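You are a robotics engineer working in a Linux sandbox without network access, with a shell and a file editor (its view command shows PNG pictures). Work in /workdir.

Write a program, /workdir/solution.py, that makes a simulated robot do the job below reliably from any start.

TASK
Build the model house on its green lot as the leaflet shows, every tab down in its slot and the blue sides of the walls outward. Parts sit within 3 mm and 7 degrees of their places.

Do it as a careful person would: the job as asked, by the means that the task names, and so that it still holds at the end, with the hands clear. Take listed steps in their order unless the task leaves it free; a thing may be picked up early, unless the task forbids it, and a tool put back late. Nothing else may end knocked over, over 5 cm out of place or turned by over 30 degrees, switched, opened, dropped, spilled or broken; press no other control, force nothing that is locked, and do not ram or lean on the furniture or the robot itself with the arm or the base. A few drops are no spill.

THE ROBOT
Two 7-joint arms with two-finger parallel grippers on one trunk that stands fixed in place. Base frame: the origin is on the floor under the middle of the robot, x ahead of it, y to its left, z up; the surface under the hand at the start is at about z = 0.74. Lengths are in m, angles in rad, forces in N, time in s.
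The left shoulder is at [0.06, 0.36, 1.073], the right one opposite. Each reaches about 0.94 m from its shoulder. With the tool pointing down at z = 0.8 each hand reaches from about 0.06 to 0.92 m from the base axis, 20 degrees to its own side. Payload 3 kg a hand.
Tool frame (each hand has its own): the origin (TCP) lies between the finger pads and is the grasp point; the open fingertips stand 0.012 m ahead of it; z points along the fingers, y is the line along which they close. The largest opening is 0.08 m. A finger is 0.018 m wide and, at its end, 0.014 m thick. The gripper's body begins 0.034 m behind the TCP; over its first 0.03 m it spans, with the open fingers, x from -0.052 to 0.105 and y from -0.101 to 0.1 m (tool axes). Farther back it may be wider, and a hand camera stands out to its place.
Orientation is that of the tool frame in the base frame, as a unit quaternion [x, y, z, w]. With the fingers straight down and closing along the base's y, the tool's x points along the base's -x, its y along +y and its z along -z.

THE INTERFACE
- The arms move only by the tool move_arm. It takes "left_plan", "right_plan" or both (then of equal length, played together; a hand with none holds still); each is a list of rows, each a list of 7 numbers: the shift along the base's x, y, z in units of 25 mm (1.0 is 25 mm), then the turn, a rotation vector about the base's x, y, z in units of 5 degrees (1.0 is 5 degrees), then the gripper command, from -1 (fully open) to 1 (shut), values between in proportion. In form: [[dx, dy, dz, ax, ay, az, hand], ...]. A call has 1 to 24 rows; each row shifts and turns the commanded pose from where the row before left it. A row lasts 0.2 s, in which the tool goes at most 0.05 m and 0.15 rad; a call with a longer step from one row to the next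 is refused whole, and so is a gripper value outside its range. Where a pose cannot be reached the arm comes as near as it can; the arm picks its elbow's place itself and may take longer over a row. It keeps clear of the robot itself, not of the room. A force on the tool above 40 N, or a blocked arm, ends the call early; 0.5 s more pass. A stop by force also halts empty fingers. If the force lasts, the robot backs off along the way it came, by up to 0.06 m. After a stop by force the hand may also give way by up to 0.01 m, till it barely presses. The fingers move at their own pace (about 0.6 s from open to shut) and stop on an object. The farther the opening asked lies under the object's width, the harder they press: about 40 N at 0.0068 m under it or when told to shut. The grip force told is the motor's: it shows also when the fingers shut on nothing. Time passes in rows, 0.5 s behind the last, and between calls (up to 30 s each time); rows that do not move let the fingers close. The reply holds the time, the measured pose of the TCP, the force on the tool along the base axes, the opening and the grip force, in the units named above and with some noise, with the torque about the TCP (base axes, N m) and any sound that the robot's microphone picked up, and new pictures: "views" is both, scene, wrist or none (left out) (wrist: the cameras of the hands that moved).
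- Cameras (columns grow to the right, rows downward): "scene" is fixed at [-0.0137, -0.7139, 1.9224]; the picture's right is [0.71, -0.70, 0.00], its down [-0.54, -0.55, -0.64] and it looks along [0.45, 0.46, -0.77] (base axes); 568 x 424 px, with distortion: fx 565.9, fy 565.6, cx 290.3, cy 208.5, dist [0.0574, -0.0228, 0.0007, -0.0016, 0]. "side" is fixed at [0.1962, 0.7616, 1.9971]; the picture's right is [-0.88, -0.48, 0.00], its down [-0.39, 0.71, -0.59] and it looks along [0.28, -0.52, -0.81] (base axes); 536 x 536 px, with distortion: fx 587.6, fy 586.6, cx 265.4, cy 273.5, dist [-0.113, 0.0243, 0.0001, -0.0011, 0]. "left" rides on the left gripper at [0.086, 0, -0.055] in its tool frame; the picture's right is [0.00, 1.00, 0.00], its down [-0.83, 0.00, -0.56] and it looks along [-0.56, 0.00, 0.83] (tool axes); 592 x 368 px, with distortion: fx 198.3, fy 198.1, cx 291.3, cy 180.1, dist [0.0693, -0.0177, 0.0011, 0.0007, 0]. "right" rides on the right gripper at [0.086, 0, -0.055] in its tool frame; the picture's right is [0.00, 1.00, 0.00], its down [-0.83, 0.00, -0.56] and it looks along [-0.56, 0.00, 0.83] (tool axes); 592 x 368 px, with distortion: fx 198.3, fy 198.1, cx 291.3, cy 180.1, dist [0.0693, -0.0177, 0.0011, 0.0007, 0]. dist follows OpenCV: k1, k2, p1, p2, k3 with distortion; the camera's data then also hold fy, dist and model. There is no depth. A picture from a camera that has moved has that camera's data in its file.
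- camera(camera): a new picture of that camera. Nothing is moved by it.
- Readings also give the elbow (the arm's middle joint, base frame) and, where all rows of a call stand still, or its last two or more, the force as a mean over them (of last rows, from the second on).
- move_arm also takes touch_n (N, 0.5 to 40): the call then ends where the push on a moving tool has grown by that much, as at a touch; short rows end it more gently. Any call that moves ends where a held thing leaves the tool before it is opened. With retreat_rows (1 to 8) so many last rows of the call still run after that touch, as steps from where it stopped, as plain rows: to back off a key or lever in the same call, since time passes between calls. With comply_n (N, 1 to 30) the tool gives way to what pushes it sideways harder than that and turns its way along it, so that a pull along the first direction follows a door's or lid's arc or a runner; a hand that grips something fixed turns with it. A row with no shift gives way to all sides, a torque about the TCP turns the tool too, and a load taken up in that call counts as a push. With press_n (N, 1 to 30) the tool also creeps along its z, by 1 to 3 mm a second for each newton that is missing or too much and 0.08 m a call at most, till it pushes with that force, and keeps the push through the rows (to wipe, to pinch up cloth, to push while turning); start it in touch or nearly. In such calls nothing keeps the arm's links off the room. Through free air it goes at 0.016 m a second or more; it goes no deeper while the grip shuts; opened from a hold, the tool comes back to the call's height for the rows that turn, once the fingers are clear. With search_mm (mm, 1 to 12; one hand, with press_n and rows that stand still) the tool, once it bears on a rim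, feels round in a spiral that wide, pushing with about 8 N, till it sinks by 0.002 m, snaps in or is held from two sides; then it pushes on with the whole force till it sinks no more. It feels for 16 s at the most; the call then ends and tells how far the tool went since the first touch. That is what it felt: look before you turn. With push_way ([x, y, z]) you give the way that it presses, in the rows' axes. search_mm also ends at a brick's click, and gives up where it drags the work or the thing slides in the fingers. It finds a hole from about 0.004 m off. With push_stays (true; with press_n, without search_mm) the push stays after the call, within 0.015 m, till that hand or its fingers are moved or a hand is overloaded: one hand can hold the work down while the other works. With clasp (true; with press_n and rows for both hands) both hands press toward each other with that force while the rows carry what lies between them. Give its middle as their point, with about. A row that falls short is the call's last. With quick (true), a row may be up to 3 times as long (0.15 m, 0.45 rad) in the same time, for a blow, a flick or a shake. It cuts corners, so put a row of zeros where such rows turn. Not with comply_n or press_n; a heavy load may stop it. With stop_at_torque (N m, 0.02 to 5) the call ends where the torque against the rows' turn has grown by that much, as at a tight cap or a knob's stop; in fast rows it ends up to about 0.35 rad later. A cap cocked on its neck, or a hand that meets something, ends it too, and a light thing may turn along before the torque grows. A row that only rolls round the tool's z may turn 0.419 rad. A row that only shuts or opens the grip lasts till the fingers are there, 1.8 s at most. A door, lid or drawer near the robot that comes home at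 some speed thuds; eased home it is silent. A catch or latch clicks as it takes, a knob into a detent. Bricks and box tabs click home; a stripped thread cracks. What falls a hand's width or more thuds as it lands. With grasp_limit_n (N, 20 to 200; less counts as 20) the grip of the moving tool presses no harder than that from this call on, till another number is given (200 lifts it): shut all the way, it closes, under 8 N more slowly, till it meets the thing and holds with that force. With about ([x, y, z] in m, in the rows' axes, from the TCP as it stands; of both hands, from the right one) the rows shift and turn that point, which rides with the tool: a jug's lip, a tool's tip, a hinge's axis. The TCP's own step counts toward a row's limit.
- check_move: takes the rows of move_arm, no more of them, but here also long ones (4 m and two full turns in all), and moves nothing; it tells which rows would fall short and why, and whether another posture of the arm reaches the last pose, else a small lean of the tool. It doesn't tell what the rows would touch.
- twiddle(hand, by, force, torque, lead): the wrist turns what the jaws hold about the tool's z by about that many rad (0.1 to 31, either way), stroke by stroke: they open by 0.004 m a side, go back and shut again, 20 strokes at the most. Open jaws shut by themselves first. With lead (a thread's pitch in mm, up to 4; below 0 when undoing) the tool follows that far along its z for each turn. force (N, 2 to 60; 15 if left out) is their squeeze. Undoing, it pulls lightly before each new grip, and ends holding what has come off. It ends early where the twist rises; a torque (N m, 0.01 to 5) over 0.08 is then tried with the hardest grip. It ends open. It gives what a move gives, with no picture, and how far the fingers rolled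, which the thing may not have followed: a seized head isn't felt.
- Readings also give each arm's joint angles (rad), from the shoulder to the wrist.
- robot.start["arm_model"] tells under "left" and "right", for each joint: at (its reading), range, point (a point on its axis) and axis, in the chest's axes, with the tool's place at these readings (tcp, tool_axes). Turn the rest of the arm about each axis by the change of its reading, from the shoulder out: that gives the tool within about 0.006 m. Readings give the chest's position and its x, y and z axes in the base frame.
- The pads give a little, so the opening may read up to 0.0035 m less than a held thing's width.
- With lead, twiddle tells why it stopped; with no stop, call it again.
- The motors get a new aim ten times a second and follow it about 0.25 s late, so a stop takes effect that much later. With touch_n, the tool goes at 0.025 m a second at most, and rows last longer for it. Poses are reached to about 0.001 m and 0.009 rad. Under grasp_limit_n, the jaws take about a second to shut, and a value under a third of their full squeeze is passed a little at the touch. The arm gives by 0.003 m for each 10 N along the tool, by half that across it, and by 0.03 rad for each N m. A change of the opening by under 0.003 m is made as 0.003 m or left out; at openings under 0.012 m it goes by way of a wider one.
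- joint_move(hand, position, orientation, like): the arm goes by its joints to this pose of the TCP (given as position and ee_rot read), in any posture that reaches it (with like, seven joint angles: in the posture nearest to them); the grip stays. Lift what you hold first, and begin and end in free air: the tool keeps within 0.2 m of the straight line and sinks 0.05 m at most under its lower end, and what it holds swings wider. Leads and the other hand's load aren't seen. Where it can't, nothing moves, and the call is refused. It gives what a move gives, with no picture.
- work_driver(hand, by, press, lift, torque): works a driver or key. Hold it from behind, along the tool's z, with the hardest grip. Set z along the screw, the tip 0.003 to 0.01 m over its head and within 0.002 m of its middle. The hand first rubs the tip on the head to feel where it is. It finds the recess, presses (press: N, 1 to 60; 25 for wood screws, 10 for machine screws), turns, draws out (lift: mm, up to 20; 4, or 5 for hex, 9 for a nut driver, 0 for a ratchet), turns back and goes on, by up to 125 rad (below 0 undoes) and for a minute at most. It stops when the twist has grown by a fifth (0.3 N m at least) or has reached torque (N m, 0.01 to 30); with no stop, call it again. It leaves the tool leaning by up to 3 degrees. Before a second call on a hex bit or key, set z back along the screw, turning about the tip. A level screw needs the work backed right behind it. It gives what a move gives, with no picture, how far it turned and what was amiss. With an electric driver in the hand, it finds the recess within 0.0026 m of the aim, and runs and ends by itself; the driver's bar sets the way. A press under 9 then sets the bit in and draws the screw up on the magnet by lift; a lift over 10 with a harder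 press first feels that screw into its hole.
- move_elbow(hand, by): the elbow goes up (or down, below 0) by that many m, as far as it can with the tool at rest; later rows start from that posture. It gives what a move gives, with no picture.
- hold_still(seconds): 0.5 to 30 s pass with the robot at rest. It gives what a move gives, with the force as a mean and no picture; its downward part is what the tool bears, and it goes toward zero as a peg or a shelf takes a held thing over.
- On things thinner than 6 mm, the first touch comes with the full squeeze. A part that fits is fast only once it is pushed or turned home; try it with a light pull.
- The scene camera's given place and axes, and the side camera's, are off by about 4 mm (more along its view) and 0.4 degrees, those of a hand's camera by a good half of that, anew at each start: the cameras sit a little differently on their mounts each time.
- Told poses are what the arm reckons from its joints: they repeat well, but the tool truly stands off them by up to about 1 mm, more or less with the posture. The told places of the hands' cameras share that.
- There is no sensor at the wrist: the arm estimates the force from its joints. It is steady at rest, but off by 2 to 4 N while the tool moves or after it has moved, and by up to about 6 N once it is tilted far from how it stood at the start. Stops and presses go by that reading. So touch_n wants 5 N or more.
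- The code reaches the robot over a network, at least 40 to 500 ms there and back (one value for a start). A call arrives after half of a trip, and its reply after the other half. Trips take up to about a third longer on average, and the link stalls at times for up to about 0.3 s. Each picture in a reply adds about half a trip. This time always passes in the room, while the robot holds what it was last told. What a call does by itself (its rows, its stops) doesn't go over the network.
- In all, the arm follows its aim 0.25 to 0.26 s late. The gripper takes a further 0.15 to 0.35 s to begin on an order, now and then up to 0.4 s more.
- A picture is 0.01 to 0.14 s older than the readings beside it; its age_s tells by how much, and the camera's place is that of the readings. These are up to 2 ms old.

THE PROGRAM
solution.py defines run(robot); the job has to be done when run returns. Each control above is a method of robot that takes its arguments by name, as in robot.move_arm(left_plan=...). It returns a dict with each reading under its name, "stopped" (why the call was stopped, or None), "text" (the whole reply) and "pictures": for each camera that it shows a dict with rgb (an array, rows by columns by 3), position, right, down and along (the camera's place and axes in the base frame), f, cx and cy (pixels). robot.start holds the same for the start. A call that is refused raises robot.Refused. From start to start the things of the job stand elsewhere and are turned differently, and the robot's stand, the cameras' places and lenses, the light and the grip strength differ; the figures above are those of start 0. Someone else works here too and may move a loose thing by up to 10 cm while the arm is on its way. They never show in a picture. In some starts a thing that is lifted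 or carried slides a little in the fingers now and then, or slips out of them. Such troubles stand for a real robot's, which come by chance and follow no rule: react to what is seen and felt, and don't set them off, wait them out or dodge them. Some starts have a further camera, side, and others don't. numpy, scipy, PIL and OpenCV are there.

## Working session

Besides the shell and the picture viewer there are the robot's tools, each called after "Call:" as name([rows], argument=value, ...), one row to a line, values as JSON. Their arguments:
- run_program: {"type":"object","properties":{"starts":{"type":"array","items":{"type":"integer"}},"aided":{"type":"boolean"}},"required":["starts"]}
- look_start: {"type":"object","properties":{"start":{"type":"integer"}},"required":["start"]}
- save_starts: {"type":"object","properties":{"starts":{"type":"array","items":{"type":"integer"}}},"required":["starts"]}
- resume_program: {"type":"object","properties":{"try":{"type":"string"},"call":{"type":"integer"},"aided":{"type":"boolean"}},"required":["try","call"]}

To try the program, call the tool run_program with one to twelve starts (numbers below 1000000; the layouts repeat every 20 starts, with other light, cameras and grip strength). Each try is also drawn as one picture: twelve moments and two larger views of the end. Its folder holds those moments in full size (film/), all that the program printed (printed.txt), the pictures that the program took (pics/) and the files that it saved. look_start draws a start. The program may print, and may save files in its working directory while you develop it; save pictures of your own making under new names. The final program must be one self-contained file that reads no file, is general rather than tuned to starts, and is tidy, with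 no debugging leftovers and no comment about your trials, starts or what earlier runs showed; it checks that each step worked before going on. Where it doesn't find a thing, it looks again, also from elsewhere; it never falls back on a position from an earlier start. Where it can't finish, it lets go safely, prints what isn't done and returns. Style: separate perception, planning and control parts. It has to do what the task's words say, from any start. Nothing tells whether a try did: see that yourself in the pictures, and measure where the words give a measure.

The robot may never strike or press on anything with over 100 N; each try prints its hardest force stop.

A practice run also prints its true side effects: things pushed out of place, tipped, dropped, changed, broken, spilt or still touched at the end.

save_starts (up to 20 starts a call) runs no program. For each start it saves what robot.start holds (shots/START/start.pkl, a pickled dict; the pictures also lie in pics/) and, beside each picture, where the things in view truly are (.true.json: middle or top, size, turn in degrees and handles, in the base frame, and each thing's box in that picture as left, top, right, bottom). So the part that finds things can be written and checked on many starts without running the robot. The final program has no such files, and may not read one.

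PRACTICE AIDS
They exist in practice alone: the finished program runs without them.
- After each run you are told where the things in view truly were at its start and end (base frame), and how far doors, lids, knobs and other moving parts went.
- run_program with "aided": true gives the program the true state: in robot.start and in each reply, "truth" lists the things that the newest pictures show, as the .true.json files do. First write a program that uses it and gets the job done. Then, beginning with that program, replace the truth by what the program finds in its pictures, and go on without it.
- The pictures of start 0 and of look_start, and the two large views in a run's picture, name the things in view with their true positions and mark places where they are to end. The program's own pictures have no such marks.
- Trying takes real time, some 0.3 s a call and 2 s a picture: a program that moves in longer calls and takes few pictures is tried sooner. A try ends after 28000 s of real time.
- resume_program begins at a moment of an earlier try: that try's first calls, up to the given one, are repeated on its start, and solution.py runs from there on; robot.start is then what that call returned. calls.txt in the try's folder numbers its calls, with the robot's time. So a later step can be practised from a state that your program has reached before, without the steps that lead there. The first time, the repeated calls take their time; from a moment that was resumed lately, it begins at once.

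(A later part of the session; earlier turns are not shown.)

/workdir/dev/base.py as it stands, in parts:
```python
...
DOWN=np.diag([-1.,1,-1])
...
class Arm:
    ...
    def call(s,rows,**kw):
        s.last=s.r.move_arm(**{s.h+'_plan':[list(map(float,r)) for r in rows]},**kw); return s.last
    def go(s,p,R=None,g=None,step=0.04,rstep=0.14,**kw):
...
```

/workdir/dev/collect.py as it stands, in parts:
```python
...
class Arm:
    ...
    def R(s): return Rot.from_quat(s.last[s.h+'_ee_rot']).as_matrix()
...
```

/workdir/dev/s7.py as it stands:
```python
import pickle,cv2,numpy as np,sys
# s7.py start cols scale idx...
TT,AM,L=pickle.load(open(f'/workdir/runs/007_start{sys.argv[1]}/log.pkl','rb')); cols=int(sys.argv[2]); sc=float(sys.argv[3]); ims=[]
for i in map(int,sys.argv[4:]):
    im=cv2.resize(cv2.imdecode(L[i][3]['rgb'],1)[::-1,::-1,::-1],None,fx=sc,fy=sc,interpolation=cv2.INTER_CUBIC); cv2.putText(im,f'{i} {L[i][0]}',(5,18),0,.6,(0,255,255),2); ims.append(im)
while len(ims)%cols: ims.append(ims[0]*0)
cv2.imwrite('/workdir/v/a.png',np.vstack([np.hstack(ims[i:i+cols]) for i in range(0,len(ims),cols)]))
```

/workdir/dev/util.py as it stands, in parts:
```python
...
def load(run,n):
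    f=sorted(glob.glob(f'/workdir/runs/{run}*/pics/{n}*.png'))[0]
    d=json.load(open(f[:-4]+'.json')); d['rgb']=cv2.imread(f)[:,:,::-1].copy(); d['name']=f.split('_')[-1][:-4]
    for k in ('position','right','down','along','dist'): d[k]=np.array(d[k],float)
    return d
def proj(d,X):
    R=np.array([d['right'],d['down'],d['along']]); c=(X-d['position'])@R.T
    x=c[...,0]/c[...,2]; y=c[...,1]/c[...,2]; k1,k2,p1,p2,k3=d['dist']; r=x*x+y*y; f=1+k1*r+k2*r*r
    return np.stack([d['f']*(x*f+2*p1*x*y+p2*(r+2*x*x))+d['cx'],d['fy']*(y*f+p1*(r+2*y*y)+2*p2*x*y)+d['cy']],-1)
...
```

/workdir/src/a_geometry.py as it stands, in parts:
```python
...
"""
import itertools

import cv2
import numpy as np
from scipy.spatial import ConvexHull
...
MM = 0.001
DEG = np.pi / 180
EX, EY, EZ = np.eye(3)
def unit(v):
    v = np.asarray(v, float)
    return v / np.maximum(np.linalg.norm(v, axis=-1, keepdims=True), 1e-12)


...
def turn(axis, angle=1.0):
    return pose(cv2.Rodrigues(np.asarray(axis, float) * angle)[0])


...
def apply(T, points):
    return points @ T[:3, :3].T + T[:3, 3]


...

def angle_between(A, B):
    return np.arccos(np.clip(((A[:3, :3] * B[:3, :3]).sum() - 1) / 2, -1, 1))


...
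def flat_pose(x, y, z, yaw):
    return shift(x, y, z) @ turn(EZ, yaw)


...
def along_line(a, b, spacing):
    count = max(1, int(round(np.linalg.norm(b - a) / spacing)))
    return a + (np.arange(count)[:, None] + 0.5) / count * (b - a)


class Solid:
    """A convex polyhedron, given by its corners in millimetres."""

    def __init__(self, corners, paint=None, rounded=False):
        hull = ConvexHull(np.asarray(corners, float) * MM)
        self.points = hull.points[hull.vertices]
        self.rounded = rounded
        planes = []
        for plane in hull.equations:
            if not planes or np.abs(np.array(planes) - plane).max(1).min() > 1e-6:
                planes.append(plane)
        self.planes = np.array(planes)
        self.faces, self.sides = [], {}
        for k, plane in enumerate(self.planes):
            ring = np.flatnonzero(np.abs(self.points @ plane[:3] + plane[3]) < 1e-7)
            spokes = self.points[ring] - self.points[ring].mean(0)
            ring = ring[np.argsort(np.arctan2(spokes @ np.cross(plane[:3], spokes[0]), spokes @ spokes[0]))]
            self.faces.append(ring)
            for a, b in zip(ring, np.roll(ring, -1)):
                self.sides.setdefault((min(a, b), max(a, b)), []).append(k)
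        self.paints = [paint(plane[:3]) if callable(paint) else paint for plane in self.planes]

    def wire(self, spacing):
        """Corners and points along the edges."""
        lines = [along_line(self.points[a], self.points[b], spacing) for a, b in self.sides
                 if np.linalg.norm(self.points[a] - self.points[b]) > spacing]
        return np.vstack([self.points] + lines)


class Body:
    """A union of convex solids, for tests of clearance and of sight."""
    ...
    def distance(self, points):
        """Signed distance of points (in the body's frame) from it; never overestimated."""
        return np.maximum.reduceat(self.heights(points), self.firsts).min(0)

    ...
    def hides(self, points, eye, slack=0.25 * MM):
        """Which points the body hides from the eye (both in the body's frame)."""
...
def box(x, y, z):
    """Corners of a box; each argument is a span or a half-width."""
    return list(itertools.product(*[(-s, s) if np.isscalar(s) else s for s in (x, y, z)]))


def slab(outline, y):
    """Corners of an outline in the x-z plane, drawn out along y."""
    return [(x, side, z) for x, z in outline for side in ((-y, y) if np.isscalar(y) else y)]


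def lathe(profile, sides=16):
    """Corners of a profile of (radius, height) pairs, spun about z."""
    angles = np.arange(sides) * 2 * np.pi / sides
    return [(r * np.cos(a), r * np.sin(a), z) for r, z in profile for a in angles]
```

Call:
run_program(starts=[4], aided=true)

```text
start 4: the program ran to its end; ended at 68 s after 48 calls; force stops 0; side effects: house hall is still touched; picture: runs/008_start4/film.png
truly, at the start (base frame, m): model lot middle [0.622, 0.037, 0.751], turned -176.0 degrees; notched hall wall middle [0.547, 0.268, 0.778], turned 8.0 degrees; cross wall middle [0.542, 0.302, 0.778], turned 8.0 degrees; cross wall middle [0.537, 0.335, 0.778], turned 8.0 degrees; window wall middle [0.533, 0.369, 0.779], turned 8.0 degrees; door wall middle [0.528, 0.403, 0.779], turned 8.0 degrees; gable wall middle [0.523, 0.436, 0.793], turned 8.0 degrees; gable wall middle [0.518, 0.47, 0.793], turned 8.0 degrees; picket fence middle [0.513, 0.503, 0.764], turned 8.0 degrees; model chimney middle [0.574, -0.145, 0.804], turned -89.0 degrees; model porch middle [0.757, -0.113, 0.766], turned 163.0 degrees; model cypress middle [0.617, -0.508, 0.753], turned 136.0 degrees; model cypress middle [0.479, -0.253, 0.753], turned 75.0 degrees; model cherry tree middle [0.397, -0.487, 0.774], turned 61.0 degrees; model yard sign middle [0.402, -0.372, 0.768], turned 39.0 degrees; model roof middle [0.778, -0.3, 0.764], turned 76.0 degrees
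truly, at the end (base frame, m): model lot middle [0.622, 0.037, 0.751], turned -176.0 degrees; notched hall wall middle [0.632, 0.008, 0.794], turned 4.0 degrees; cross wall middle [0.542, 0.302, 0.778], turned 8.0 degrees; cross wall middle [0.538, 0.335, 0.778], turned 8.0 degrees; window wall middle [0.533, 0.369, 0.779], turned 8.0 degrees; door wall middle [0.528, 0.403, 0.779], turned 8.0 degrees; gable wall middle [0.523, 0.436, 0.793], turned 8.0 degrees; gable wall middle [0.518, 0.47, 0.793], turned 8.0 degrees; picket fence middle [0.513, 0.504, 0.764], turned 8.0 degrees; model chimney middle [0.574, -0.145, 0.804], turned -89.0 degrees; model porch middle [0.757, -0.113, 0.766], turned 163.0 degrees; model cypress middle [0.617, -0.508, 0.753], turned 136.0 degrees; model cypress middle [0.479, -0.253, 0.753], turned 75.0 degrees; model cherry tree middle [0.397, -0.487, 0.774], turned 61.0 degrees; model yard sign middle [0.402, -0.372, 0.768], turned 39.0 degrees; model roof middle [0.778, -0.3, 0.764], turned 76.0 degrees
w 0.0056 [-0.0002  0.0004 -0.0086]
(0, 3) [ 0.4  3.  12.3] [0.3 3.9 8.2] [ 1.  -0.1 -0.9] [-0.04, 0.03, 0.05] stopped in row 7 (left hand):  []
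(0, 2) [-0.8  1.9 11.9] [-0.8  2.5  8.1] [-0.6 -0.4  1. ] [0.08, -0.11, 0.01] stopped in row 7 (left hand):  []
(0, -2) [-0.1 -1.8 12.4] [-0.2 -0.9  0.3] [-0.5 -0.7  1.8] [-0.02, -0.15, 0.13] None []
(0, 1.2) [-0.9  1.1 11.4] [-0.8  1.6  8.2] [-0.2 -0.7 -0.8] [0.0, -0.21, -0.02] stopped in row 7 (left hand):  []
(0, -1.2) [-0.3 -1.1 11.7] [-0.  -0.7  0.1] [-0.4 -1.1  3.4] [-0.16, 0.14, -0.13] None []
(3, 0) [ 2.8 -0.2 11.3] [-0.3  0.1  4.5] [ 1.7  2.3 10.3] [0.12, 0.35, -0.04] None []
(-3, 0) [-2.8 -0.1 11.5] [-1.7  0.6  2.3] [-6.8  1.8  7.9] [0.06, -0.14, 0.15] None []
(2, 0) [ 1.  -0.5 12.4] [ 0.  -0.3  4.5] [0.2 1.7 9.7] [-0.03, 0.31, 0.01] None []
(-2, 0) [-2.5 -0.4 11.9] [-2.  -0.2  2.5] [-0.9  1.6 -0.4] [-0.04, 0.06, 0.04] stopped in row 7 (left hand):  []
(0, 0) [ 0.6  0.  11.3] [-0.7  0.5  4.2] [-1.6  0.7 10.5] [-0.1, 0.25, 0.0] None []
t: 67.9
left_position: [0.6337, 0.008, 0.8147]
left_ee_rot: [-0.034, 0.999, 0.004, 0.002]
left_force: [-0.3, 0.4, -1.7]
left_wrist_torque: [-0.08, -0.13, 0.0]
left_gripper_width: 0.0056
left_finger_force: 28.2
left_joint angles: [0.48, 0.721, 0.08, 1.703, -0.091, 0.723, 0.675]
left_elbow: [0.2969, 0.2289, 1.2558]
right_position: [0.4986, -0.1922, 1.0286]
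right_ee_rot: [0.0, 1.0, 0.0, 0.0]
right_force: [1.9, 2.0, 0.6]
right_wrist_torque: [-0.11, 0.27, 0.01]
right_gripper_width: 0.0799
right_finger_force: 0.0
right_joint angles: [0.269, -0.182, 0.094, 2.391, 0.021, 0.932, 0.349]
right_elbow: [0.081, -0.346, 1.3991]
left joints allow a turn about the tool's z of: [4.712, -1.745]
chest position:
```

```bash
cd /workdir
python - <<'E'
import sys,pickle; sys.path.insert(0,'dev')
import numpy as np,cv2
from util import rect
L=pickle.load(open('dev/fixed0.pkl','rb'))
for i in (25,26,27,28,29,30,31,37): 
    print(i,L[i][0],[ (t['name'],t['centre'],t['yaw'],t['tilt']) for t in L[i][3] if t['name'] in('window wall','door wall','gable wall')][:4])
TT,AM,L=pickle.load(open('runs/007_start0/log.pkl','rb'))
ims=[]
for s in range(12):
    TT,AM,L=pickle.load(open(f'runs/007_start{s}/log.pkl','rb'))
    im=cv2.imdecode(L[15][3]['rgb'],1)[::-1,::-1,::-1]
    if s in (1,4,6,9): ims.append(cv2.resize(im[100:368,120:480],None,fx=1.8,fy=1.8,interpolation=cv2.INTER_CUBIC))
cv2.imwrite('v/a.png',np.vstack([np.hstack(ims[:2]),np.hstack(ims[2:])]))
E
```

```text
25 window wall [('window wall', [0.47, 0.552, 0.743], 0.0, 90), ('door wall', [0.687, 0.43, 0.779], 21.0, 0), ('gable wall', [0.675, 0.461, 0.793], 21.0, 0), ('gable wall', [0.663, 0.493, 0.793], 21.0, 0)]
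26 window wall [('window wall', [0.47, 0.552, 0.743], 0.0, 90), ('door wall', [0.687, 0.43, 0.779], 21.0, 0), ('gable wall', [0.675, 0.461, 0.793], 21.0, 0), ('gable wall', [0.663, 0.493, 0.793], 21.0, 0)]
27 window wall [('window wall', [0.47, 0.552, 0.743], 0.0, 90), ('door wall', [0.687, 0.43, 0.779], 21.0, 0), ('gable wall', [0.675, 0.461, 0.793], 21.0, 0), ('gable wall', [0.663, 0.493, 0.793], 21.0, 0)]
28 window wall [('window wall', [0.47, 0.552, 0.743], 0.0, 90), ('door wall', [0.687, 0.43, 0.779], 21.0, 0), ('gable wall', [0.675, 0.461, 0.793], 21.0, 0), ('gable wall', [0.663, 0.493, 0.793], 21.0, 0)]
29 window wall [('window wall', [0.47, 0.552, 0.743], 0.0, 90), ('door wall', [0.687, 0.43, 0.779], 21.0, 0), ('gable wall', [0.675, 0.461, 0.793], 21.0, 0), ('gable wall', [0.663, 0.493, 0.793], 21.0, 0)]
30 door wall own [('window wall', [0.47, 0.552, 0.743], 0.0, 90), ('door wall', [0.71, 0.364, 0.787], 21.0, 166), ('gable wall', [0.675, 0.461, 0.793], 21.0, 0), ('gable wall', [0.663, 0.493, 0.793], 21.0, 0)]
31 door wall [('window wall', [0.47, 0.552, 0.743], 0.0, 90), ('door wall', [0.71, 0.364, 0.787], 21.0, 166), ('gable wall', [0.675, 0.461, 0.793], 21.0, 0), ('gable wall', [0.663, 0.493, 0.793], 21.0, 0)]
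37 gable wall [('window wall', [0.47, 0.552, 0.743], 0.0, 90), ('door wall', [0.71, 0.364, 0.787], 21.0, 166), ('gable wall', [0.408, 0.799, 0.003], 0.0, 90), ('gable wall', [0.663, 0.493, 0.793], 21.0, 0)]
```

View /workdir/v/a.png

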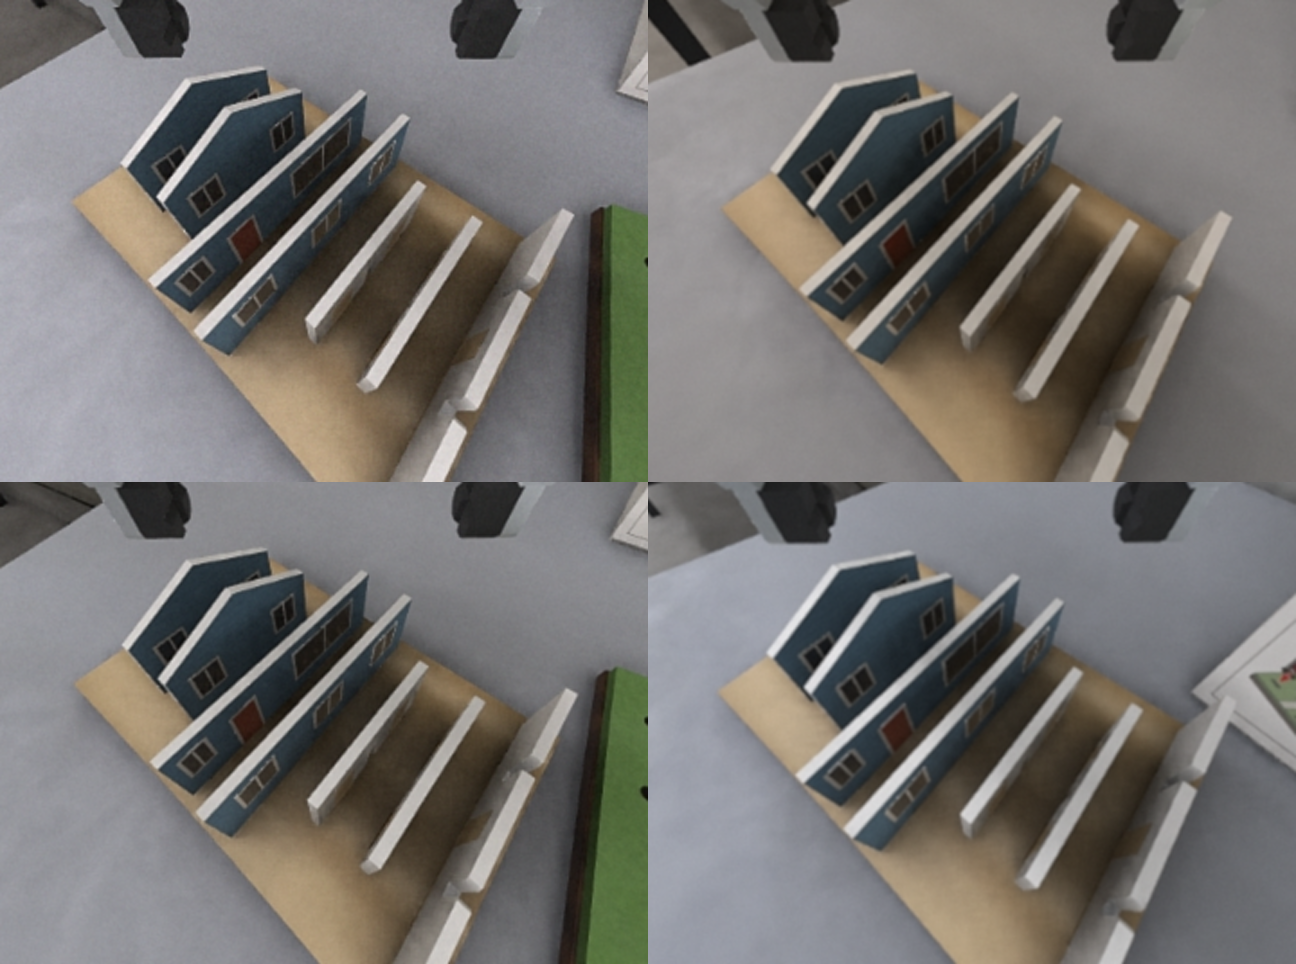

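```bash
cd /workdir && python - <<'E'
import sys,pickle; sys.path.insert(0,'dev')
import numpy as np,cv2
from util import proj
np.set_printoptions(linewidth=200,precision=2,suppress=True)
for s in (0,1,4,9):
    TT,AM,L=pickle.load(open(f'runs/007_start{s}/log.pkl','rb'))
    lot=TT[0]; c=np.array(lot['centre']); c[2]=.7613; y=np.radians(lot['yaw']); R=np.array([[np.cos(y),-np.sin(y),0],[np.sin(y),np.cos(y),0],[0,0,1]])
    for hand in('left','right'):
      out=[]
      for tag,h,rd,p in L:
        if h!=hand: continue
        im=cv2.blur(cv2.imdecode(p['rgb'],1),(5,5)).astype(float); p={k:np.array(v) if isinstance(v,list) else v for k,v in p.items()}
        uv=proj(p,c+R@[0.06,-0.06,0]); 
        if (c-p['position'])@p['along']>0.05 and 5<uv[0]<587 and 5<uv[1]<225:
            col=im[int(uv[1]),int(uv[0])]; out.append(f"{col[1]:.0f}/{np.log(col[0]/col[1]):.2f}/{np.log(col[2]/col[1]):.2f}[{im.mean():.0f}]")
      print(s,hand,' '.join(out[:9]))
print([k for k in p])
E
```

```text
0 left 102/-0.24/-0.60[114] 119/-0.25/-0.59[115] 116/-0.24/-0.58[122] 120/-0.24/-0.58[130] 119/-0.24/-0.57[113] 109/-0.23/-0.56[113]
0 right 117/-0.23/-0.64[121] 125/-0.22/-0.64[116] 116/-0.22/-0.63[114] 104/-0.21/-0.64[116] 134/-0.23/-0.64[126] 94/-0.23/-0.67[108] 119/-0.21/-0.64[108]
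1 left 104/-0.26/-0.55[127] 125/-0.25/-0.55[128] 120/-0.25/-0.52[136] 121/-0.25/-0.53[125] 120/-0.25/-0.55[128] 118/-0.26/-0.55[123]
1 right 95/-0.29/-0.51[110] 105/-0.30/-0.51[98] 106/-0.31/-0.52[90] 114/-0.29/-0.50[110] 93/-0.30/-0.53[105] 96/-0.29/-0.54[109] 84/-0.30/-0.54[97] 114/-0.31/-0.52[103] 109/-0.30/-0.50[109]
4 left 111/-0.23/-0.60[116] 116/-0.23/-0.61[109] 120/-0.23/-0.60[114] 121/-0.23/-0.59[122] 95/-0.24/-0.62[100] 94/-0.24/-0.63[103] 89/-0.23/-0.62[96]
4 right 107/-0.24/-0.55[110] 127/-0.25/-0.54[115] 108/-0.24/-0.55[117] 97/-0.26/-0.59[108] 100/-0.25/-0.56[112] 114/-0.26/-0.56[102]
9 left 102/-0.28/-0.55[117] 127/-0.27/-0.53[130] 101/-0.27/-0.54[111] 105/-0.28/-0.54[108] 100/-0.29/-0.54[115] 109/-0.27/-0.53[109]
9 right 91/-0.25/-0.58[99] 107/-0.24/-0.55[99] 106/-0.26/-0.55[101] 93/-0.26/-0.56[98] 103/-0.23/-0.54[115] 86/-0.26/-0.58[88] 118/-0.25/-0.54[97]
['position', 'right', 'down', 'along', 'f', 'cx', 'cy', 'fy', 'dist', 'model', 'age_s', 'rgb']
```

```bash
cd /workdir && cat dev/base.py > solution.py; cat >> solution.py <<'E'

def run(robot):
    np.set_printoptions(precision=1,suppress=True)
    a=Arm(robot,'left'); G=np.array([.66,.15,.90]); R=DOWN
    a.go(G,R); e=lambda:(a.p-G)*1e3
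    Z=[0]*6+[-1]
    def mv(d,n=1,hold=0,**k): a.call([list(np.array(d)/25/n)+[0,0,0,-1]]*n+[Z]*hold,**k)
    print('arrive',e()); mv([0,0,0]); print('zero',e()); mv([0,0,0],hold=5); print('zero5',e())
    for ax in (0,1):
        d=np.eye(3)[ax]
        for s in (.3,.3,.3,.3,-.3,-.3,-.3,-.3,1,1,-1,-1):
            p=a.p; mv(d*s); print(round((a.p-p)[ax]*1e3,1),end=' ')
        print('|',e())
    for hold,k in ((0,{}),(3,{}),(0,{'touch_n':10})):
        o=[]
        for d in ([0,0,-10],[0,0,-10],[0,0,20],[3,0,0],[-3,0,0],[0,3,0],[0,-3,0],[0,0,-5]):
            p=a.p; mv(d,2,hold,**k); o.append(str((a.p-p)*1e3-d))
        print(hold,k,' '.join(o))
    for i in range(3):
        a.go(G+[.02*np.cos(2*i),.02*np.sin(2*i),.03],R); o=[]
        for j in range(4): a.go(G,R); o.append(str(e())+'%.2f'%np.degrees(Rot.from_matrix(R@a.R.T).magnitude()))
        print(' '.join(o))
    a.go([.40,.25,.78],R,g=1); r=a.call([[0,0,-.1,0,0,0,1]]*12); print(a.p,r['left_force'],r['left_position'],r['stopped'])
    for i in range(2): r=a.call([[0]*6+[1]]*3); print(r['left_position'],r['left_force'])
    r=a.call([[0,0,.4,0,0,0,1]]); print(r['left_position'],r['left_force'])
    r=a.call([[0,0,-.1,0,0,0,1]]*12,touch_n=10); print(r['left_position'],r['left_force'],r['stopped'])
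    r=a.call([[0,0,.4,0,0,0,1]]); print(r['left_position'],r['left_force'])
    print(robot.check_move(left_plan=[[30,0,4,0,0,0,1],[-10,0,0,0,0,0,1]]))
E
```

```text
(no output)
```

Call:
run_program(starts=[0], aided=true)

```text
start 0: the program ran to its end; ended at 82 s after 74 calls; force stops 1, the hardest at 40 N; side effects: none; picture: runs/009_start0/film.png
truly, at the start (base frame, m): model lot middle [0.566, 0.073, 0.751], turned 12.0 degrees; notched hall wall middle [0.737, 0.303, 0.778], turned 21.0 degrees; cross wall middle [0.724, 0.335, 0.778], turned 21.0 degrees; cross wall middle [0.712, 0.366, 0.778], turned 21.0 degrees; window wall middle [0.7, 0.398, 0.779], turned 21.0 degrees; door wall middle [0.687, 0.43, 0.779], turned 21.0 degrees; gable wall middle [0.675, 0.461, 0.793], turned 21.0 degrees; gable wall middle [0.663, 0.493, 0.793], turned 21.0 degrees; picket fence middle [0.65, 0.525, 0.764], turned 21.0 degrees; model chimney middle [0.565, -0.16, 0.804], turned -90.0 degrees; model porch middle [0.75, -0.354, 0.766], turned 148.0 degrees; model cypress middle [0.515, -0.456, 0.753], turned -166.0 degrees; model cypress middle [0.651, -0.486, 0.753], turned 153.0 degrees; model cherry tree middle [0.412, -0.135, 0.774], turned -26.0 degrees; model yard sign middle [0.711, -0.412, 0.768], turned 180.0 degrees; model roof middle [0.731, -0.217, 0.764], turned 6.0 degrees
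truly, at the end (base frame, m): model lot middle [0.566, 0.073, 0.751], turned 12.0 degrees; notched hall wall middle [0.737, 0.303, 0.778], turned 21.0 degrees; cross wall middle [0.724, 0.335, 0.778], turned 21.0 degrees; cross wall middle [0.712, 0.366, 0.778], turned 21.0 degrees; window wall middle [0.7, 0.398, 0.779], turned 21.0 degrees; door wall middle [0.687, 0.43, 0.779], turned 21.0 degrees; gable wall middle [0.675, 0.461, 0.793], turned 21.0 degrees; gable wall middle [0.663, 0.493, 0.793], turned 21.0 degrees; picket fence middle [0.65, 0.525, 0.764], turned 21.0 degrees; model chimney middle [0.565, -0.16, 0.804], turned -90.0 degrees; model porch middle [0.75, -0.354, 0.766], turned 148.0 degrees; model cypress middle [0.515, -0.456, 0.753], turned -166.0 degrees; model cypress middle [0.651, -0.486, 0.753], turned 153.0 degrees; model cherry tree middle [0.412, -0.135, 0.774], turned -26.0 degrees; model yard sign middle [0.711, -0.412, 0.768], turned 180.0 degrees; model roof middle [0.731, -0.217, 0.764], turned 6.0 degrees
hes the last pose from here)', 'left hand would fall short': 'row 1, 2 (row 1: the arm is stretched; short by 0.294 m and 0.0 rad; no clear posture reaches the last pose from here)', 'truth': [{'name': 'model lot', 'centre': [0.566, 0.073, 0.751], 'size': [0.304, 0.214, 0.022], 'yaw': 12.0, 'tilt': 0, 'foot_top_z': [0.74, 0.761]}, {'name': 'notched hall wall', 'centre': [0.737, 0.303, 0.778], 'size': [0.167, 0.006, 0.06], 'yaw': 21.0, 'tilt': 0, 'foot_top_z': [0.748, 0.808]}, {'name': 'cross wall', 'centre': [0.724, 0.335, 0.778], 'size': [0.097, 0.006, 0.06], 'yaw': 21.0, 'tilt': 0, 'foot_top_z': [0.748, 0.808]}, {'name': 'cross wall', 'centre': [0.712, 0.366, 0.778], 'size': [0.097, 0.006, 0.06], 'yaw': 21.0, 'tilt': 0, 'foot_top_z':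 [0.748, 0.808]}, {'name': 'window wall', 'centre': [0.7, 0.398, 0.779], 'size': [0.167, 0.006, 0.063], 'yaw': 21.0, 'tilt': 0, 'foot_top_z': [0.748, 0.811]}, {'name': 'door wall', 'centre': [0.687, 0.43, 0.779], 'size': [0.167, 0.006, 0.063], 'yaw': 21.0, 'tilt': 0, 'foot_top_z': [0.748, 0.811]}, {'name': 'gable wall', 'centre': [0.675, 0.461, 0.793], 'size': [0.11, 0.006, 0.09], 'yaw': 21.0, 'tilt': 0, 'foot_top_z': [0.748, 0.838]}, {'name': 'gable wall', 'centre': [0.663, 0.493, 0.793], 'size': [0.11, 0.006, 0.09], 'yaw': 21.0, 'tilt': 0, 'foot_top_z': [0.748, 0.838]}, {'name': 'picket fence', 'centre': [0.65, 0.525, 0.764], 'size': [0.1, 0.005, 0.032], 'yaw': 21.0, 'tilt': 0, 'foot_top_z': [0.748, 0.78]}, {'name': 'model chimney', 'centre': [0.565, -0.16, 0.804], 'size': [0.018, 0.024, 0.112], 'yaw': -90.0, 'tilt': 0, 'foot_top_z': [0.748, 0.86]}, {'name': 'model porch', 'centre': [0.75, -0.354, 0.766], 'size': [0.042, 0.022, 0.053], 'yaw': 148.0, 'tilt': 0, 'foot_top_z': [0.74, 0.793]}, {'name': 'model cypress', 'centre': [0.515, -0.456, 0.753], 'size': [0.026, 0.026, 0.096], 'yaw': -166.0, 'tilt': 90, 'foot_top_z': [0.74, 0.766]}, {'name': 'model cypress', 'centre': [0.651, -0.486, 0.753], 'size': [0.026, 0.026, 0.096], 'yaw': 153.0, 'tilt': 90, 'foot_top_z': [0.74, 0.766]}, {'name': 'model cherry tree', 'centre': [0.412, -0.135, 0.774], 'size': [0.042, 0.042, 0.068], 'yaw': -26.0, 'tilt': 0, 'foot_top_z': [0.74, 0.808]}, {'name': 'model yard sign', 'centre': [0.711, -0.412, 0.768], 'size': [0.04, 0.014, 0.056], 'yaw': 180.0, 'tilt': 0, 'foot_top_z': [0.74, 0.796]}, {'name': 'model roof', 'centre': [0.731, -0.217, 0.764], 'size': [0.2, 0.134, 0.049], 'yaw': 6.0, 'tilt': 0, 'foot_top_z': [0.74, 0.789]}], 'pictures': {}}
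```

```bash
cd /workdir && cut -c1-420 runs/009_start0/printed.txt
```

```text
arrive [-0.2 -0.1 -0.2]
zero [-0.2  0.   0.1]
zero5 [-0.2  0.   0.1]
0.0 0.0 0.7 0.0 0.0 0.0 -0.7 0.0 0.9 0.7 0.0 -1.6 | [-0.2  0.2  0. ]
0.0 0.0 1.5 -0.1 0.0 0.0 -1.5 0.0 1.6 0.0 -0.1 -1.3 | [-0.2  0.3 -0.2]
0 {} [ 0.2 -0.1  0.3] [0.1 0.  0.1] [-0.4  0.2 -0.3] [-0.2 -0.2 -0.4] [ 0.8  0.2 -0.2] [-0.2  0.3  0.4] [-0.3 -0.2  0.1] [ 0.  -0.3  0.3]
3 {} [ 0.3  0.1 -0. ] [ 0.   0.1 -0.1] [-0.1  0.   0. ] [-0.1  0.   0.1] [-0.1 -0.2 -0.1] [-0.3  0.1 -0.1] [ 0.3  0.1 -0.3] [0.  0.2 0.7]
0 {'touch_n': 10} [-0.1 -0.2 -0.8] [0.2 0.  0.5] [0.  0.  0.2] [-0.1 -0.1 -0.3] [ 0.  -0.4  0.1] [ 0.4  0.5 -0.1] [-0.4  0.3  0.1] [ 0.   0.4 -0. ]
[ 0.2 -0.6 -0.3]0.00 [ 0.  -0.5  0.8]0.00 [ 0.1  0.6 -0.1]0.00 [ 0.1 -0.8 -0.4]0.00
[ 0.  -0.6 -0.6]0.11 [ 0.6 -0.2  0.9]0.00 [-0.2  0.6 -0.1]0.00 [ 0.  -1.  -0.2]0.00
[-0.1  0.9  0. ]0.11 [ 0.6 -0.1  0.2]0.00 [-0.3 -0.7  0.1]0.00 [0.  0.5 0.2]0.00
[0.4 0.2 0.8] [-1.1, 1.6, 7.4] [0.3999, 0.2494, 0.7528] None
[0.3999, 0.2494, 0.7528] [-1.3, 1.8, 8.0]
[0.3999, 0.2494, 0.7528] [-1.3, 1.8, 8.0]
[0.4003, 0.2496, 0.7596] [-1.2, 1.5, 1.6]
[0.3997, 0.2504, 0.7529] [0.5, 0.0, 0.7] stopped in row 6 (left hand): the force on the tool passed its limit at 40 N (the readings are from after the stop); the commanded pose is now the measured one
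[0.4005, 0.2499, 0.7621] [-0.5, 1.0, 0.3]
{'stopped': None, 'text': 'left hand would fall short: row 1, 2 (row 1: the arm is stretched; short by 0.294 m and 0.0 rad; no clear posture reaches the last pose from here)', 'left hand would fall short': 'row 1, 2 (row 1: the arm is stretched; short by 0.294 m and 0.0 rad; no clear posture reaches the last pose from here)', 'truth': [{'name': 'model lot', 'centre': [0.566, 0.073, 0.751], 'size': [0.304, 0.214, 0.02
```

```bash
cd /workdir
cat > src/b_kit.py <<'E'


# =============================================================================================
# The kit: shapes, colours, grips and places
# =============================================================================================

(ANYTHING, TABLE, WHITE, BLUE, GLASS, RED, WOOD, FLOOR, LAWN, SOIL, SLOT, SLATE, PINK, LEAF, BARK,
 PAPER) = range(16)

HALF_TURN = [np.eye(4), turn(EZ, np.pi)]
ANY_TURN = [turn(EZ, k * 15 * DEG) for k in range(24)]
TAB_DEPTH = 8 * MM


class Polygon:
    """A flat convex patch of paint; its points run anticlockwise round its normal."""

    def __init__(self, points, normal, paint):
        spokes = points - points.mean(0)
        order = np.argsort(np.arctan2(spokes @ np.cross(normal, spokes[0]), spokes @ spokes[0]))
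        self.points, self.normal, self.paint = points[order], np.asarray(normal, float), paint

    def covers(self, points):
        inward = np.cross(self.normal, np.roll(self.points, -1, 0) - self.points)
        inside = (points @ inward.T >= (inward * self.points).sum(1)).all(1)
        return inside & (np.abs((points - self.points[0]) @ self.normal) < 1e-6)


def decal(paint, normal, corners):
    return Polygon(np.unique(np.array(corners, float), axis=0) * MM, normal, paint)


def marking(paint, x, y, length, width):
    return decal(paint, EZ, box((x - length / 2, x + length / 2), (y - width / 2, y + width / 2), 0))


def hole(x, y):
    return decal(SLOT, EZ, np.array(lathe([(4.1, 0)], 12)) + (x, y, 0))


class Kind:
    """One kind of thing, in its own frame: the origin is on the plane it sits on, tabs point down.

    twins:  the turns after which it looks and fits the same
    grips:  (point, closing axis, width) in millimetres
    berths: (kind's name, pose) of the slots it offers to other things
    """

    def __init__(self, name, solids, decals=(), twins=(np.eye(4),), grips=(), berths=(), key=WHITE):
        self.name, self.twins, self.grips, self.berths, self.key = name, np.array(twins), grips, berths, key
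        self.body = Body(solids)
        self.faces = [Polygon(s.points[ring], s.planes[k, :3], s.paints[k])
                      for s in solids for k, ring in enumerate(s.faces)]
        self.decals = list(decals)

    @cached_property
    def outline(self):
        """Samples along every visible edge: point, direction, both faces' normals, paint, length."""
        rows = []
        spacing = np.clip(self.body.radius / 25, 2 * MM, 6 * MM)

        def add(a, b, normal, beyond, paint, rounded):
            for point in along_line(a, b, spacing):
                length = np.linalg.norm(b - a) / max(1, round(np.linalg.norm(b - a) / spacing))
                rows.append(np.r_[point, unit(b - a), normal, beyond, paint, length, rounded])

        for solid in self.body.solids:
            for k, ring in enumerate(solid.faces):
                for a, b in zip(ring, np.roll(ring, -1)):
                    other = sum(solid.sides[min(a, b), max(a, b)]) - k
                    add(solid.points[a], solid.points[b], solid.planes[k, :3], solid.planes[other, :3],
                        solid.paints[k], solid.rounded)
        rows = np.array(rows)
        past_edge = rows[:, :3] + 0.3 * MM * np.cross(rows[:, 3:6], rows[:, 6:9]) - 0.05 * MM * rows[:, 6:9]
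        past_other = rows[:, :3] - 0.3 * MM * np.cross(rows[:, 3:6], rows[:, 9:12]) - 0.05 * MM * rows[:, 9:12]
        exposed = (self.body.distance(past_edge) > 0) & ((self.body.distance(past_other) > 0) | (rows[:, 14] > 0))
        rows = list(rows[exposed])
        for patch in self.decals:
            for a, b in zip(patch.points, np.roll(patch.points, -1, 0)):
                add(a, b, patch.normal, -patch.normal, patch.paint, False)
        rows = np.array(rows)
        return SimpleNamespace(point=rows[:, :3], tangent=rows[:, 3:6], normal=rows[:, 6:9], beyond=rows[:, 9:12],
                               paint=rows[:, 12].astype(int), length=rows[:, 13], rounded=rows[:, 14] > 0)

    @cached_property
    def skin(self):
        """Samples spread evenly over the surface, in random order, and from where each is seen."""
        count, rng = 1500, np.random.default_rng(0)
        fans = [(face, k) for face in self.faces for k in range(1, len(face.points) - 1)]
        triangles = np.array([face.points[[0, k, k + 1]] for face, k in fans])
        areas = np.cumsum(np.linalg.norm(np.cross(*np.moveaxis(triangles[:, 1:] - triangles[:, :1], 1, 0)), axis=1)) / 2
        steps = rng.permutation(count) + 0.5
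        chosen = np.searchsorted(areas, steps / count * areas[-1])
        reach, side = np.sqrt(steps * 0.7548777 % 1), steps * 0.5698403 % 1
        weights = np.c_[1 - reach, reach * side, reach * (1 - side)]
        points = np.einsum('nk,nkd->nd', weights, triangles[chosen])
        normals = np.array([face.normal for face, _ in fans])[chosen]
        paints = np.array([face.paint for face, _ in fans])[chosen]
        for patch in self.decals:
            paints[patch.covers(points)] = patch.paint
        bare = self.body.distance(points + 0.1 * MM * normals) > 0
        points, normals = points[bare], normals[bare]
        seen = np.array([~self.body.hides(points + 0.3 * MM * normals, 10 * way) for way in SIGHT_LINES])
        return SimpleNamespace(point=points.astype(np.float32), normal=normals.astype(np.float32),
                               paint=paints[bare], seen=seen, area=areas[-1] * bare.mean())

    @cached_property
    def rests(self):
        """Orientations in which it can lie on a level surface, upright first."""
        hull = Solid(self.body.corners / MM)
        weight = self.skin.point.mean(0)
        downs = [-EZ]
        for plane, ring in zip(hull.planes, hull.faces):
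            foot = weight - (weight @ plane[:3] + plane[3]) * plane[:3]
            face = Polygon(hull.points[ring], plane[:3], None)
            alike = self.twins[:, :3, :3] @ plane[:3] @ np.array(downs).T
            if face.covers(foot[None])[0] and alike.max() < np.cos(9 * DEG):
                downs.append(plane[:3])
        return [bring(down, -EZ) for down in downs]


class Thing:
    """A thing of some kind; its pose is None while its whereabouts are not known."""

    def __init__(self, kind, at=None):
        self.kind, self.pose = kind, at

    @property
    def middle(self):
        return apply(self.pose, self.kind.body.middle)


SIGHT_LINES = sphere_points(80)


def place(x, y, yaw=0, z=0):
    return flat_pose(x * MM, y * MM, z * MM, yaw * DEG)


def tab(x, length, width, paint):
    spans = [((x - length / 2 + inset, x + length / 2 - inset), width / 2 - inset, z)
             for inset, z in ((0, (-6.8, 0)), (1, (-8, -8)))]
    return Solid(box(*spans[0]) + box(*spans[1]), paint)


def siding(normal):
    return BLUE if normal[1] < -0.9 else WHITE


def window(x, width, z=(20, 42)):
    return decal(GLASS, -EY, box((x - width / 2, x + width / 2), (-3, -3), z))


def doorway(x):
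    return [decal(WOOD, side * EY, box((x - 8, x + 8), (3 * side, 3 * side), (0, 38))) for side in (-1, 1)]


def wall_grips(xs, half_length, height, tabs, thickness=6):
    """Across the faces near every rim, and from the top edge to the bottom edge."""
    ends = [(side * (half_length - 7), height / 2) for side in (-1, 1)]
    faces = [((x, 0, z), EY, thickness) for x, z in [(x, z) for x in xs for z in (height - 6, 5)] + ends]
    bottoms = [-8 if any(abs(x - middle) < length / 2 + 7 for middle, length in tabs) else 0 for x in xs]
    return faces + [((x, 0, (height + low) / 2), EZ, height - low) for x, low in zip(xs, bottoms)]


def round_grips(levels):
    return [((0, 0, z), spin[:3, 0], width) for z, width in levels for spin in ANY_TURN[:12]]


def tree(name, crown, paint, levels):
    stem = [Solid(lathe(profile, 12), BARK, rounded=True) for profile in
            ([(3, -8), (4, -7), (4, crown[0][1] + 1)], [(8.1, 0), (8.1, 1), (4.5, 4)])]
    return Kind(name, stem + [Solid(lathe(crown), paint, rounded=True)], twins=ANY_TURN,
                grips=round_grips(levels), key=paint)


def outer_wall(name, tabs, decals):
    return Kind(name, [Solid(box(83.5, 3, (0, 55)), siding)] + [tab(x, length, 6, WHITE) for x, length in tabs],
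                decals, grips=wall_grips((0, -15, 15, -35, 35, -55, 55, -72, 72), 83.5, 55, tabs))


def roof_solids():
    def plate(x, near, far):
        return Solid([(a, y, 82 - 0.49 * abs(y) + up) for a in x for y in (near, far) for up in (0, 3.5)], SLATE)

    plates = [plate(x, side * near, side * 67) for side in (-1, 1) for x, near in (((-100, 90), 0), ((90, 100), 13))]
    ribs = [Solid([(x + side, y, z) for side in (-1.5, 1.5) for y, z in ((-30, 67.5), (30, 67.5), (0, 82.2))], WOOD)
            for x in (-81, 81)]
    return plates + ribs + [Solid(box(45, 7, (82, 98)), SLATE)]


HALL = Kind(
    'hall wall',
    [Solid(box(83.4, 3, (0, 25.5)), WHITE), tab(0, 100, 6, WHITE)]
    + [Solid(box(x, 3, (25.5, 52)), WHITE) for x in ((-83.4, -35.6), 28.4, (35.6, 83.4))],
    doorway(0), HALF_TURN, wall_grips((0, -15, 15, -55, 55, -72, 72), 83.4, 52, [(0, 100)]))
CROSS = Kind(
    'cross wall',
    [Solid(box(48.4, 3, (26, 52)), WHITE), tab(-27, 22, 6, WHITE), tab(27, 22, 6, WHITE)]
    + [Solid(box(x, 3, (0, 26)), WHITE) for x in ((-48.4, -3.6), (3.6, 48.4))],
    doorway(-27) + doorway(27), HALF_TURN, wall_grips((-19, 19, -28, 28, -38, 38), 48.4, 52, [(-27, 22), (27, 22)]))
WINDOW_WALL = outer_wall('window wall', [(0, 120)], [window(-55, 28), window(0, 28), window(55, 28)])
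DOOR_WALL = outer_wall('door wall', [(-45, 50), (45, 50)],
                       [window(-66, 18), decal(RED, -EY, box((-43, -27), (-3, -3), (0, 40))), window(35, 60)])
GABLE = Kind(
    'gable', [Solid(slab([(-55, 0), (55, 0), (55, 55), (0, 82), (-55, 55)], 3), siding), tab(0, 80, 6, WHITE)],
    [window(-27, 22), window(27, 22)],
    grips=[((x, 0, z), EY, 6) for x in (0, -14, 14, -30, 30, -46, 46) for z in (75 - 0.49 * abs(x), 5)]
    + [((x, 0, 28), EY, 6) for x in (-48, 48)] + [((x, 0, 31), EZ, 62) for x in (-50, 50)])
FENCE = Kind(
    'fence',
    [Solid(box(50, 2.5, z), WHITE) for z in ((0, 4), (14, 18))] + [tab(0, 80, 5, WHITE)]
    + [Solid(box((x - 1.7, x + 1.7), 2.5, (4, 24)), WHITE) for x in np.linspace(-48.3, 48.3, 15)],
    twins=HALF_TURN,
    grips=wall_grips((0, -14, 14, -28, 28, -41, 41), 50, 24, [(0, 80)], 5))
CHIMNEY = Kind(
    'chimney', [Solid(box(9, 12, (0, 104)), SLATE), tab(0, 12, 18, SLATE)], twins=HALF_TURN, key=SLATE,
    grips=[((0, 0, z), axis, width) for z in (96, 84, 68, 50, 30, 12) for axis, width in ((EX, 18), (EY, 24))])
PORCH = Kind(
    'porch',
    [Solid(box(20, 11, (0, 4)), WHITE), Solid(box(21, 11, (39, 45)), WHITE), tab(0, 28, 12, WHITE)]
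    + [Solid(box(x, 10, (4, 39)), WHITE) for x in ((-19, -15), (15, 19))],
    twins=HALF_TURN,
    grips=[((0, y, 41), EX, 42) for y in (0, -5, 5)] + [((0, 0, 21), EX, 38), ((0, 0, 3), EX, 40), ((0, 0, 18.5), EZ, 53)]
    + [((x, 0, z), EY, 22) for x in (0, -13, 13) for z in (41, 3)])
SIGN = Kind(
    'sign',
    [Solid(box(17, 7, (0, 3)), BARK), tab(0, 28, 8, BARK), Solid(box((-15.5, -10.5), 2.5, (3, 48)), WHITE),
     Solid(box((-10.5, 23), 2.5, (39, 44)), WHITE), Solid(box((-5, 23), 1.5, (19, 39)), RED)], key=RED,
    grips=[((3.75, 0, z), EX, 38.5) for z in (38, 28)] + [((x, 0, 39), EY, 5) for x in (-4, 12)]
    + [((-13, 0, 24), EY, 5), ((0, 0, 1), EX, 34), ((0, 0, 1), EY, 14), ((4, 0, 18), EZ, 52)])
CHERRY = tree('cherry tree', [(21.4 * np.sin(a), 39 - 21.2 * np.cos(a)) for a in np.linspace(0.2, 2.94, 9)], PINK,
              [(39, 42)])
CYPRESS = tree('cypress', [(8, 12), (13.1, 22), (13.1, 50), (9, 70), (2, 88)], LEAF,
               [(46, 26), (36, 26), (26, 26), (56, 26), (64, 23)])
ROOF = Kind(
    'roof', roof_solids(), key=SLATE,
    grips=[((x, 0, 93), EY, 14) for x in (0, -18, 18, -34, 34)]
    + [((x, side * y, 83.75 - 0.49 * y), unit([0, side * 0.49, 1]), 3.2)
       for x, y in ((0, 60), (-55, 60), (55, 60), (-92, 45), (92, 45)) for side in (-1, 1)]
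    + [((x, 0, 72), EX, 3) for x in (-81, 81)])

# The leaflet's steps in order: the part, its place on the lot, and the side (x, y in the lot's
# frame) from which it is brought in so that it does not graze its neighbours on the way down.
LEAFLET_STEPS = [
    (HALL, place(-10, 30), (0, 0)),
    (CROSS, place(-42, 30, 90), (0, 0)),
    (CROSS, place(22, 30, 90), (0, 0)),
    (DOOR_WALL, place(-10, -22), (0, -1)),
    (WINDOW_WALL, place(-10, 82, 180), (0, 1)),
    (GABLE, place(-97, 30, -90), (-1, 0)),
    (GABLE, place(77, 30, 90), (1, 0)),
    (PORCH, place(-45, -38), (0, -1)),
    (CHIMNEY, place(90.5, 30), (1, 0)),
    (ROOF, place(-10, 30), (0, 0)),
    (CHERRY, place(120, -60), (0, 0)),
    (CYPRESS, place(-128, 70), (-1, 0)),
    (CYPRESS, place(-128, 22), (-1, 0)),
    (SIGN, place(-114, -72), (0, 0)),
    (FENCE, place(30, -90), (0, 0)),
]

LOT_HEIGHT = 21.4 * MM
LOT = Kind(
    'lot', [Solid(box(150, 105, (-8, 0)), LAWN), Solid(box(152, 107, (-21.4, -8)), SOIL)],
    [marking(FLOOR, -10, 30, 180, 110), marking(WHITE, -45, -76.75, 24, 56.5)]
    + [marking(SLOT, *slot) for slot in (
        (-10, 30, 100, 6), (-42, 57, 6, 22), (22, 57, 6, 22), (-42, 3, 6, 22), (22, 3, 6, 22), (-10, 82, 120, 6),
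        (-55, -22, 50, 6), (35, -22, 50, 6), (-97, 30, 6, 80), (77, 30, 6, 80), (90.5, 30, 12, 18),
        (-45, -38, 28, 12), (-114, -72, 28, 8), (30, -90, 80, 5))]
    + [hole(-128, 70), hole(-128, 22), hole(120, -60)],
    berths=[(kind.name, at) for kind, at, _ in LEAFLET_STEPS], key=LAWN)

BLOCK_HEIGHT = 16 * MM
RACK_ORDER = [HALL, CROSS, CROSS, WINDOW_WALL, DOOR_WALL, GABLE, GABLE, FENCE]
RACK = Kind('rack', [Solid(box(75, 140, (-16, 0)), WOOD)], key=WOOD,
            berths=[(kind.name, place(0, (k - 3.5) * 34)) for k, kind in enumerate(RACK_ORDER)])
STRIP = Kind('strip', [Solid(box(150, 27, (-16, 0)), WOOD)], key=WOOD, twins=HALF_TURN,
             berths=[('chimney', place(-125, 0))])
STAND = Kind('leaflet', [Solid([(x, y, z) for x, z in ((0, 0), (100, 260), (200, 0)) for y in (-200, 200)], PAPER)],
             key=PAPER)
E
python - <<'E'
s=open('/workdir/src/a_geometry.py').read()
s=s.replace("import itertools\n","import itertools\nfrom functools import cached_property\nfrom types import SimpleNamespace\n")
s=s.replace("def angle_between(","""def bring(a, b):
    \"\"\"The smallest turn that brings direction a onto direction b.\"\"\"
    axis = np.cross(a, b)
    if np.linalg.norm(axis) < 1e-9:
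        axis = np.cross(a, [0.6, 0.8, 0.0] if abs(a[2]) > 0.5 else EZ)
    return turn(unit(axis), np.arccos(np.clip(np.dot(unit(a), unit(b)), -1, 1)))


def angle_between(""")
s=s.replace("class Solid:","""def sphere_points(count):
    steps = np.arange(count) + 0.5
    height, angle = 1 - 2 * steps / count, steps * np.pi * (1 + 5 ** 0.5)
    return np.c_[np.sqrt(1 - height ** 2) * np.cos(angle), np.sqrt(1 - height ** 2) * np.sin(angle), height]


class Solid:""")
open('/workdir/src/a_geometry.py','w').write(s)
E
cat > dev/build.sh <<'E'
#!/bin/bash
cd /workdir; cat src/[a-z]_*.py > dev/sol.py
[ "$1" = "final" ] && cp dev/sol.py solution.py
[ "$1" = "dev" ] && cat dev/sol.py dev/hooks.py > solution.py
exit 0
E
chmod +x dev/build.sh; dev/build.sh; cd dev; time python -c "
from sol import *
import time
for k in [s[0] for s in LEAFLET_STEPS]+[LOT]:
    t=time.time(); print(k.name,len(k.outline.point),len(k.skin.point),len(k.rests),len(k.body.planes),len(k.body.wire),round(time.time()-t,2))
"
```

```text
hall wall 836 1313 4 34 524 0.09
cross wall 1020 1335 4 38 332 0.09
cross wall 1020 1335 4 38 332 0.0
door wall 786 1424 6 26 348 0.06
window wall 768 1413 6 16 352 0.05
gable 768 1425 7 17 267 0.05
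gable 768 1425 7 17 267 0.0
porch 1016 1304 4 34 282 0.08
chimney 632 1436 4 16 178 0.04
roof 880 1388 6 40 788 0.1
cherry tree 2056 1436 4 182 532 0.3
cypress 2052 1417 3 118 488 0.14
cypress 2052 1417 3 118 488 0.0
sign 852 1297 6 34 236 0.07
fence 1904 1191 4 112 648 0.18
lot 1492 819 6 12 860 0.05
real	0m1.897s
user	0m2.204s
sys	0m0.203s
```

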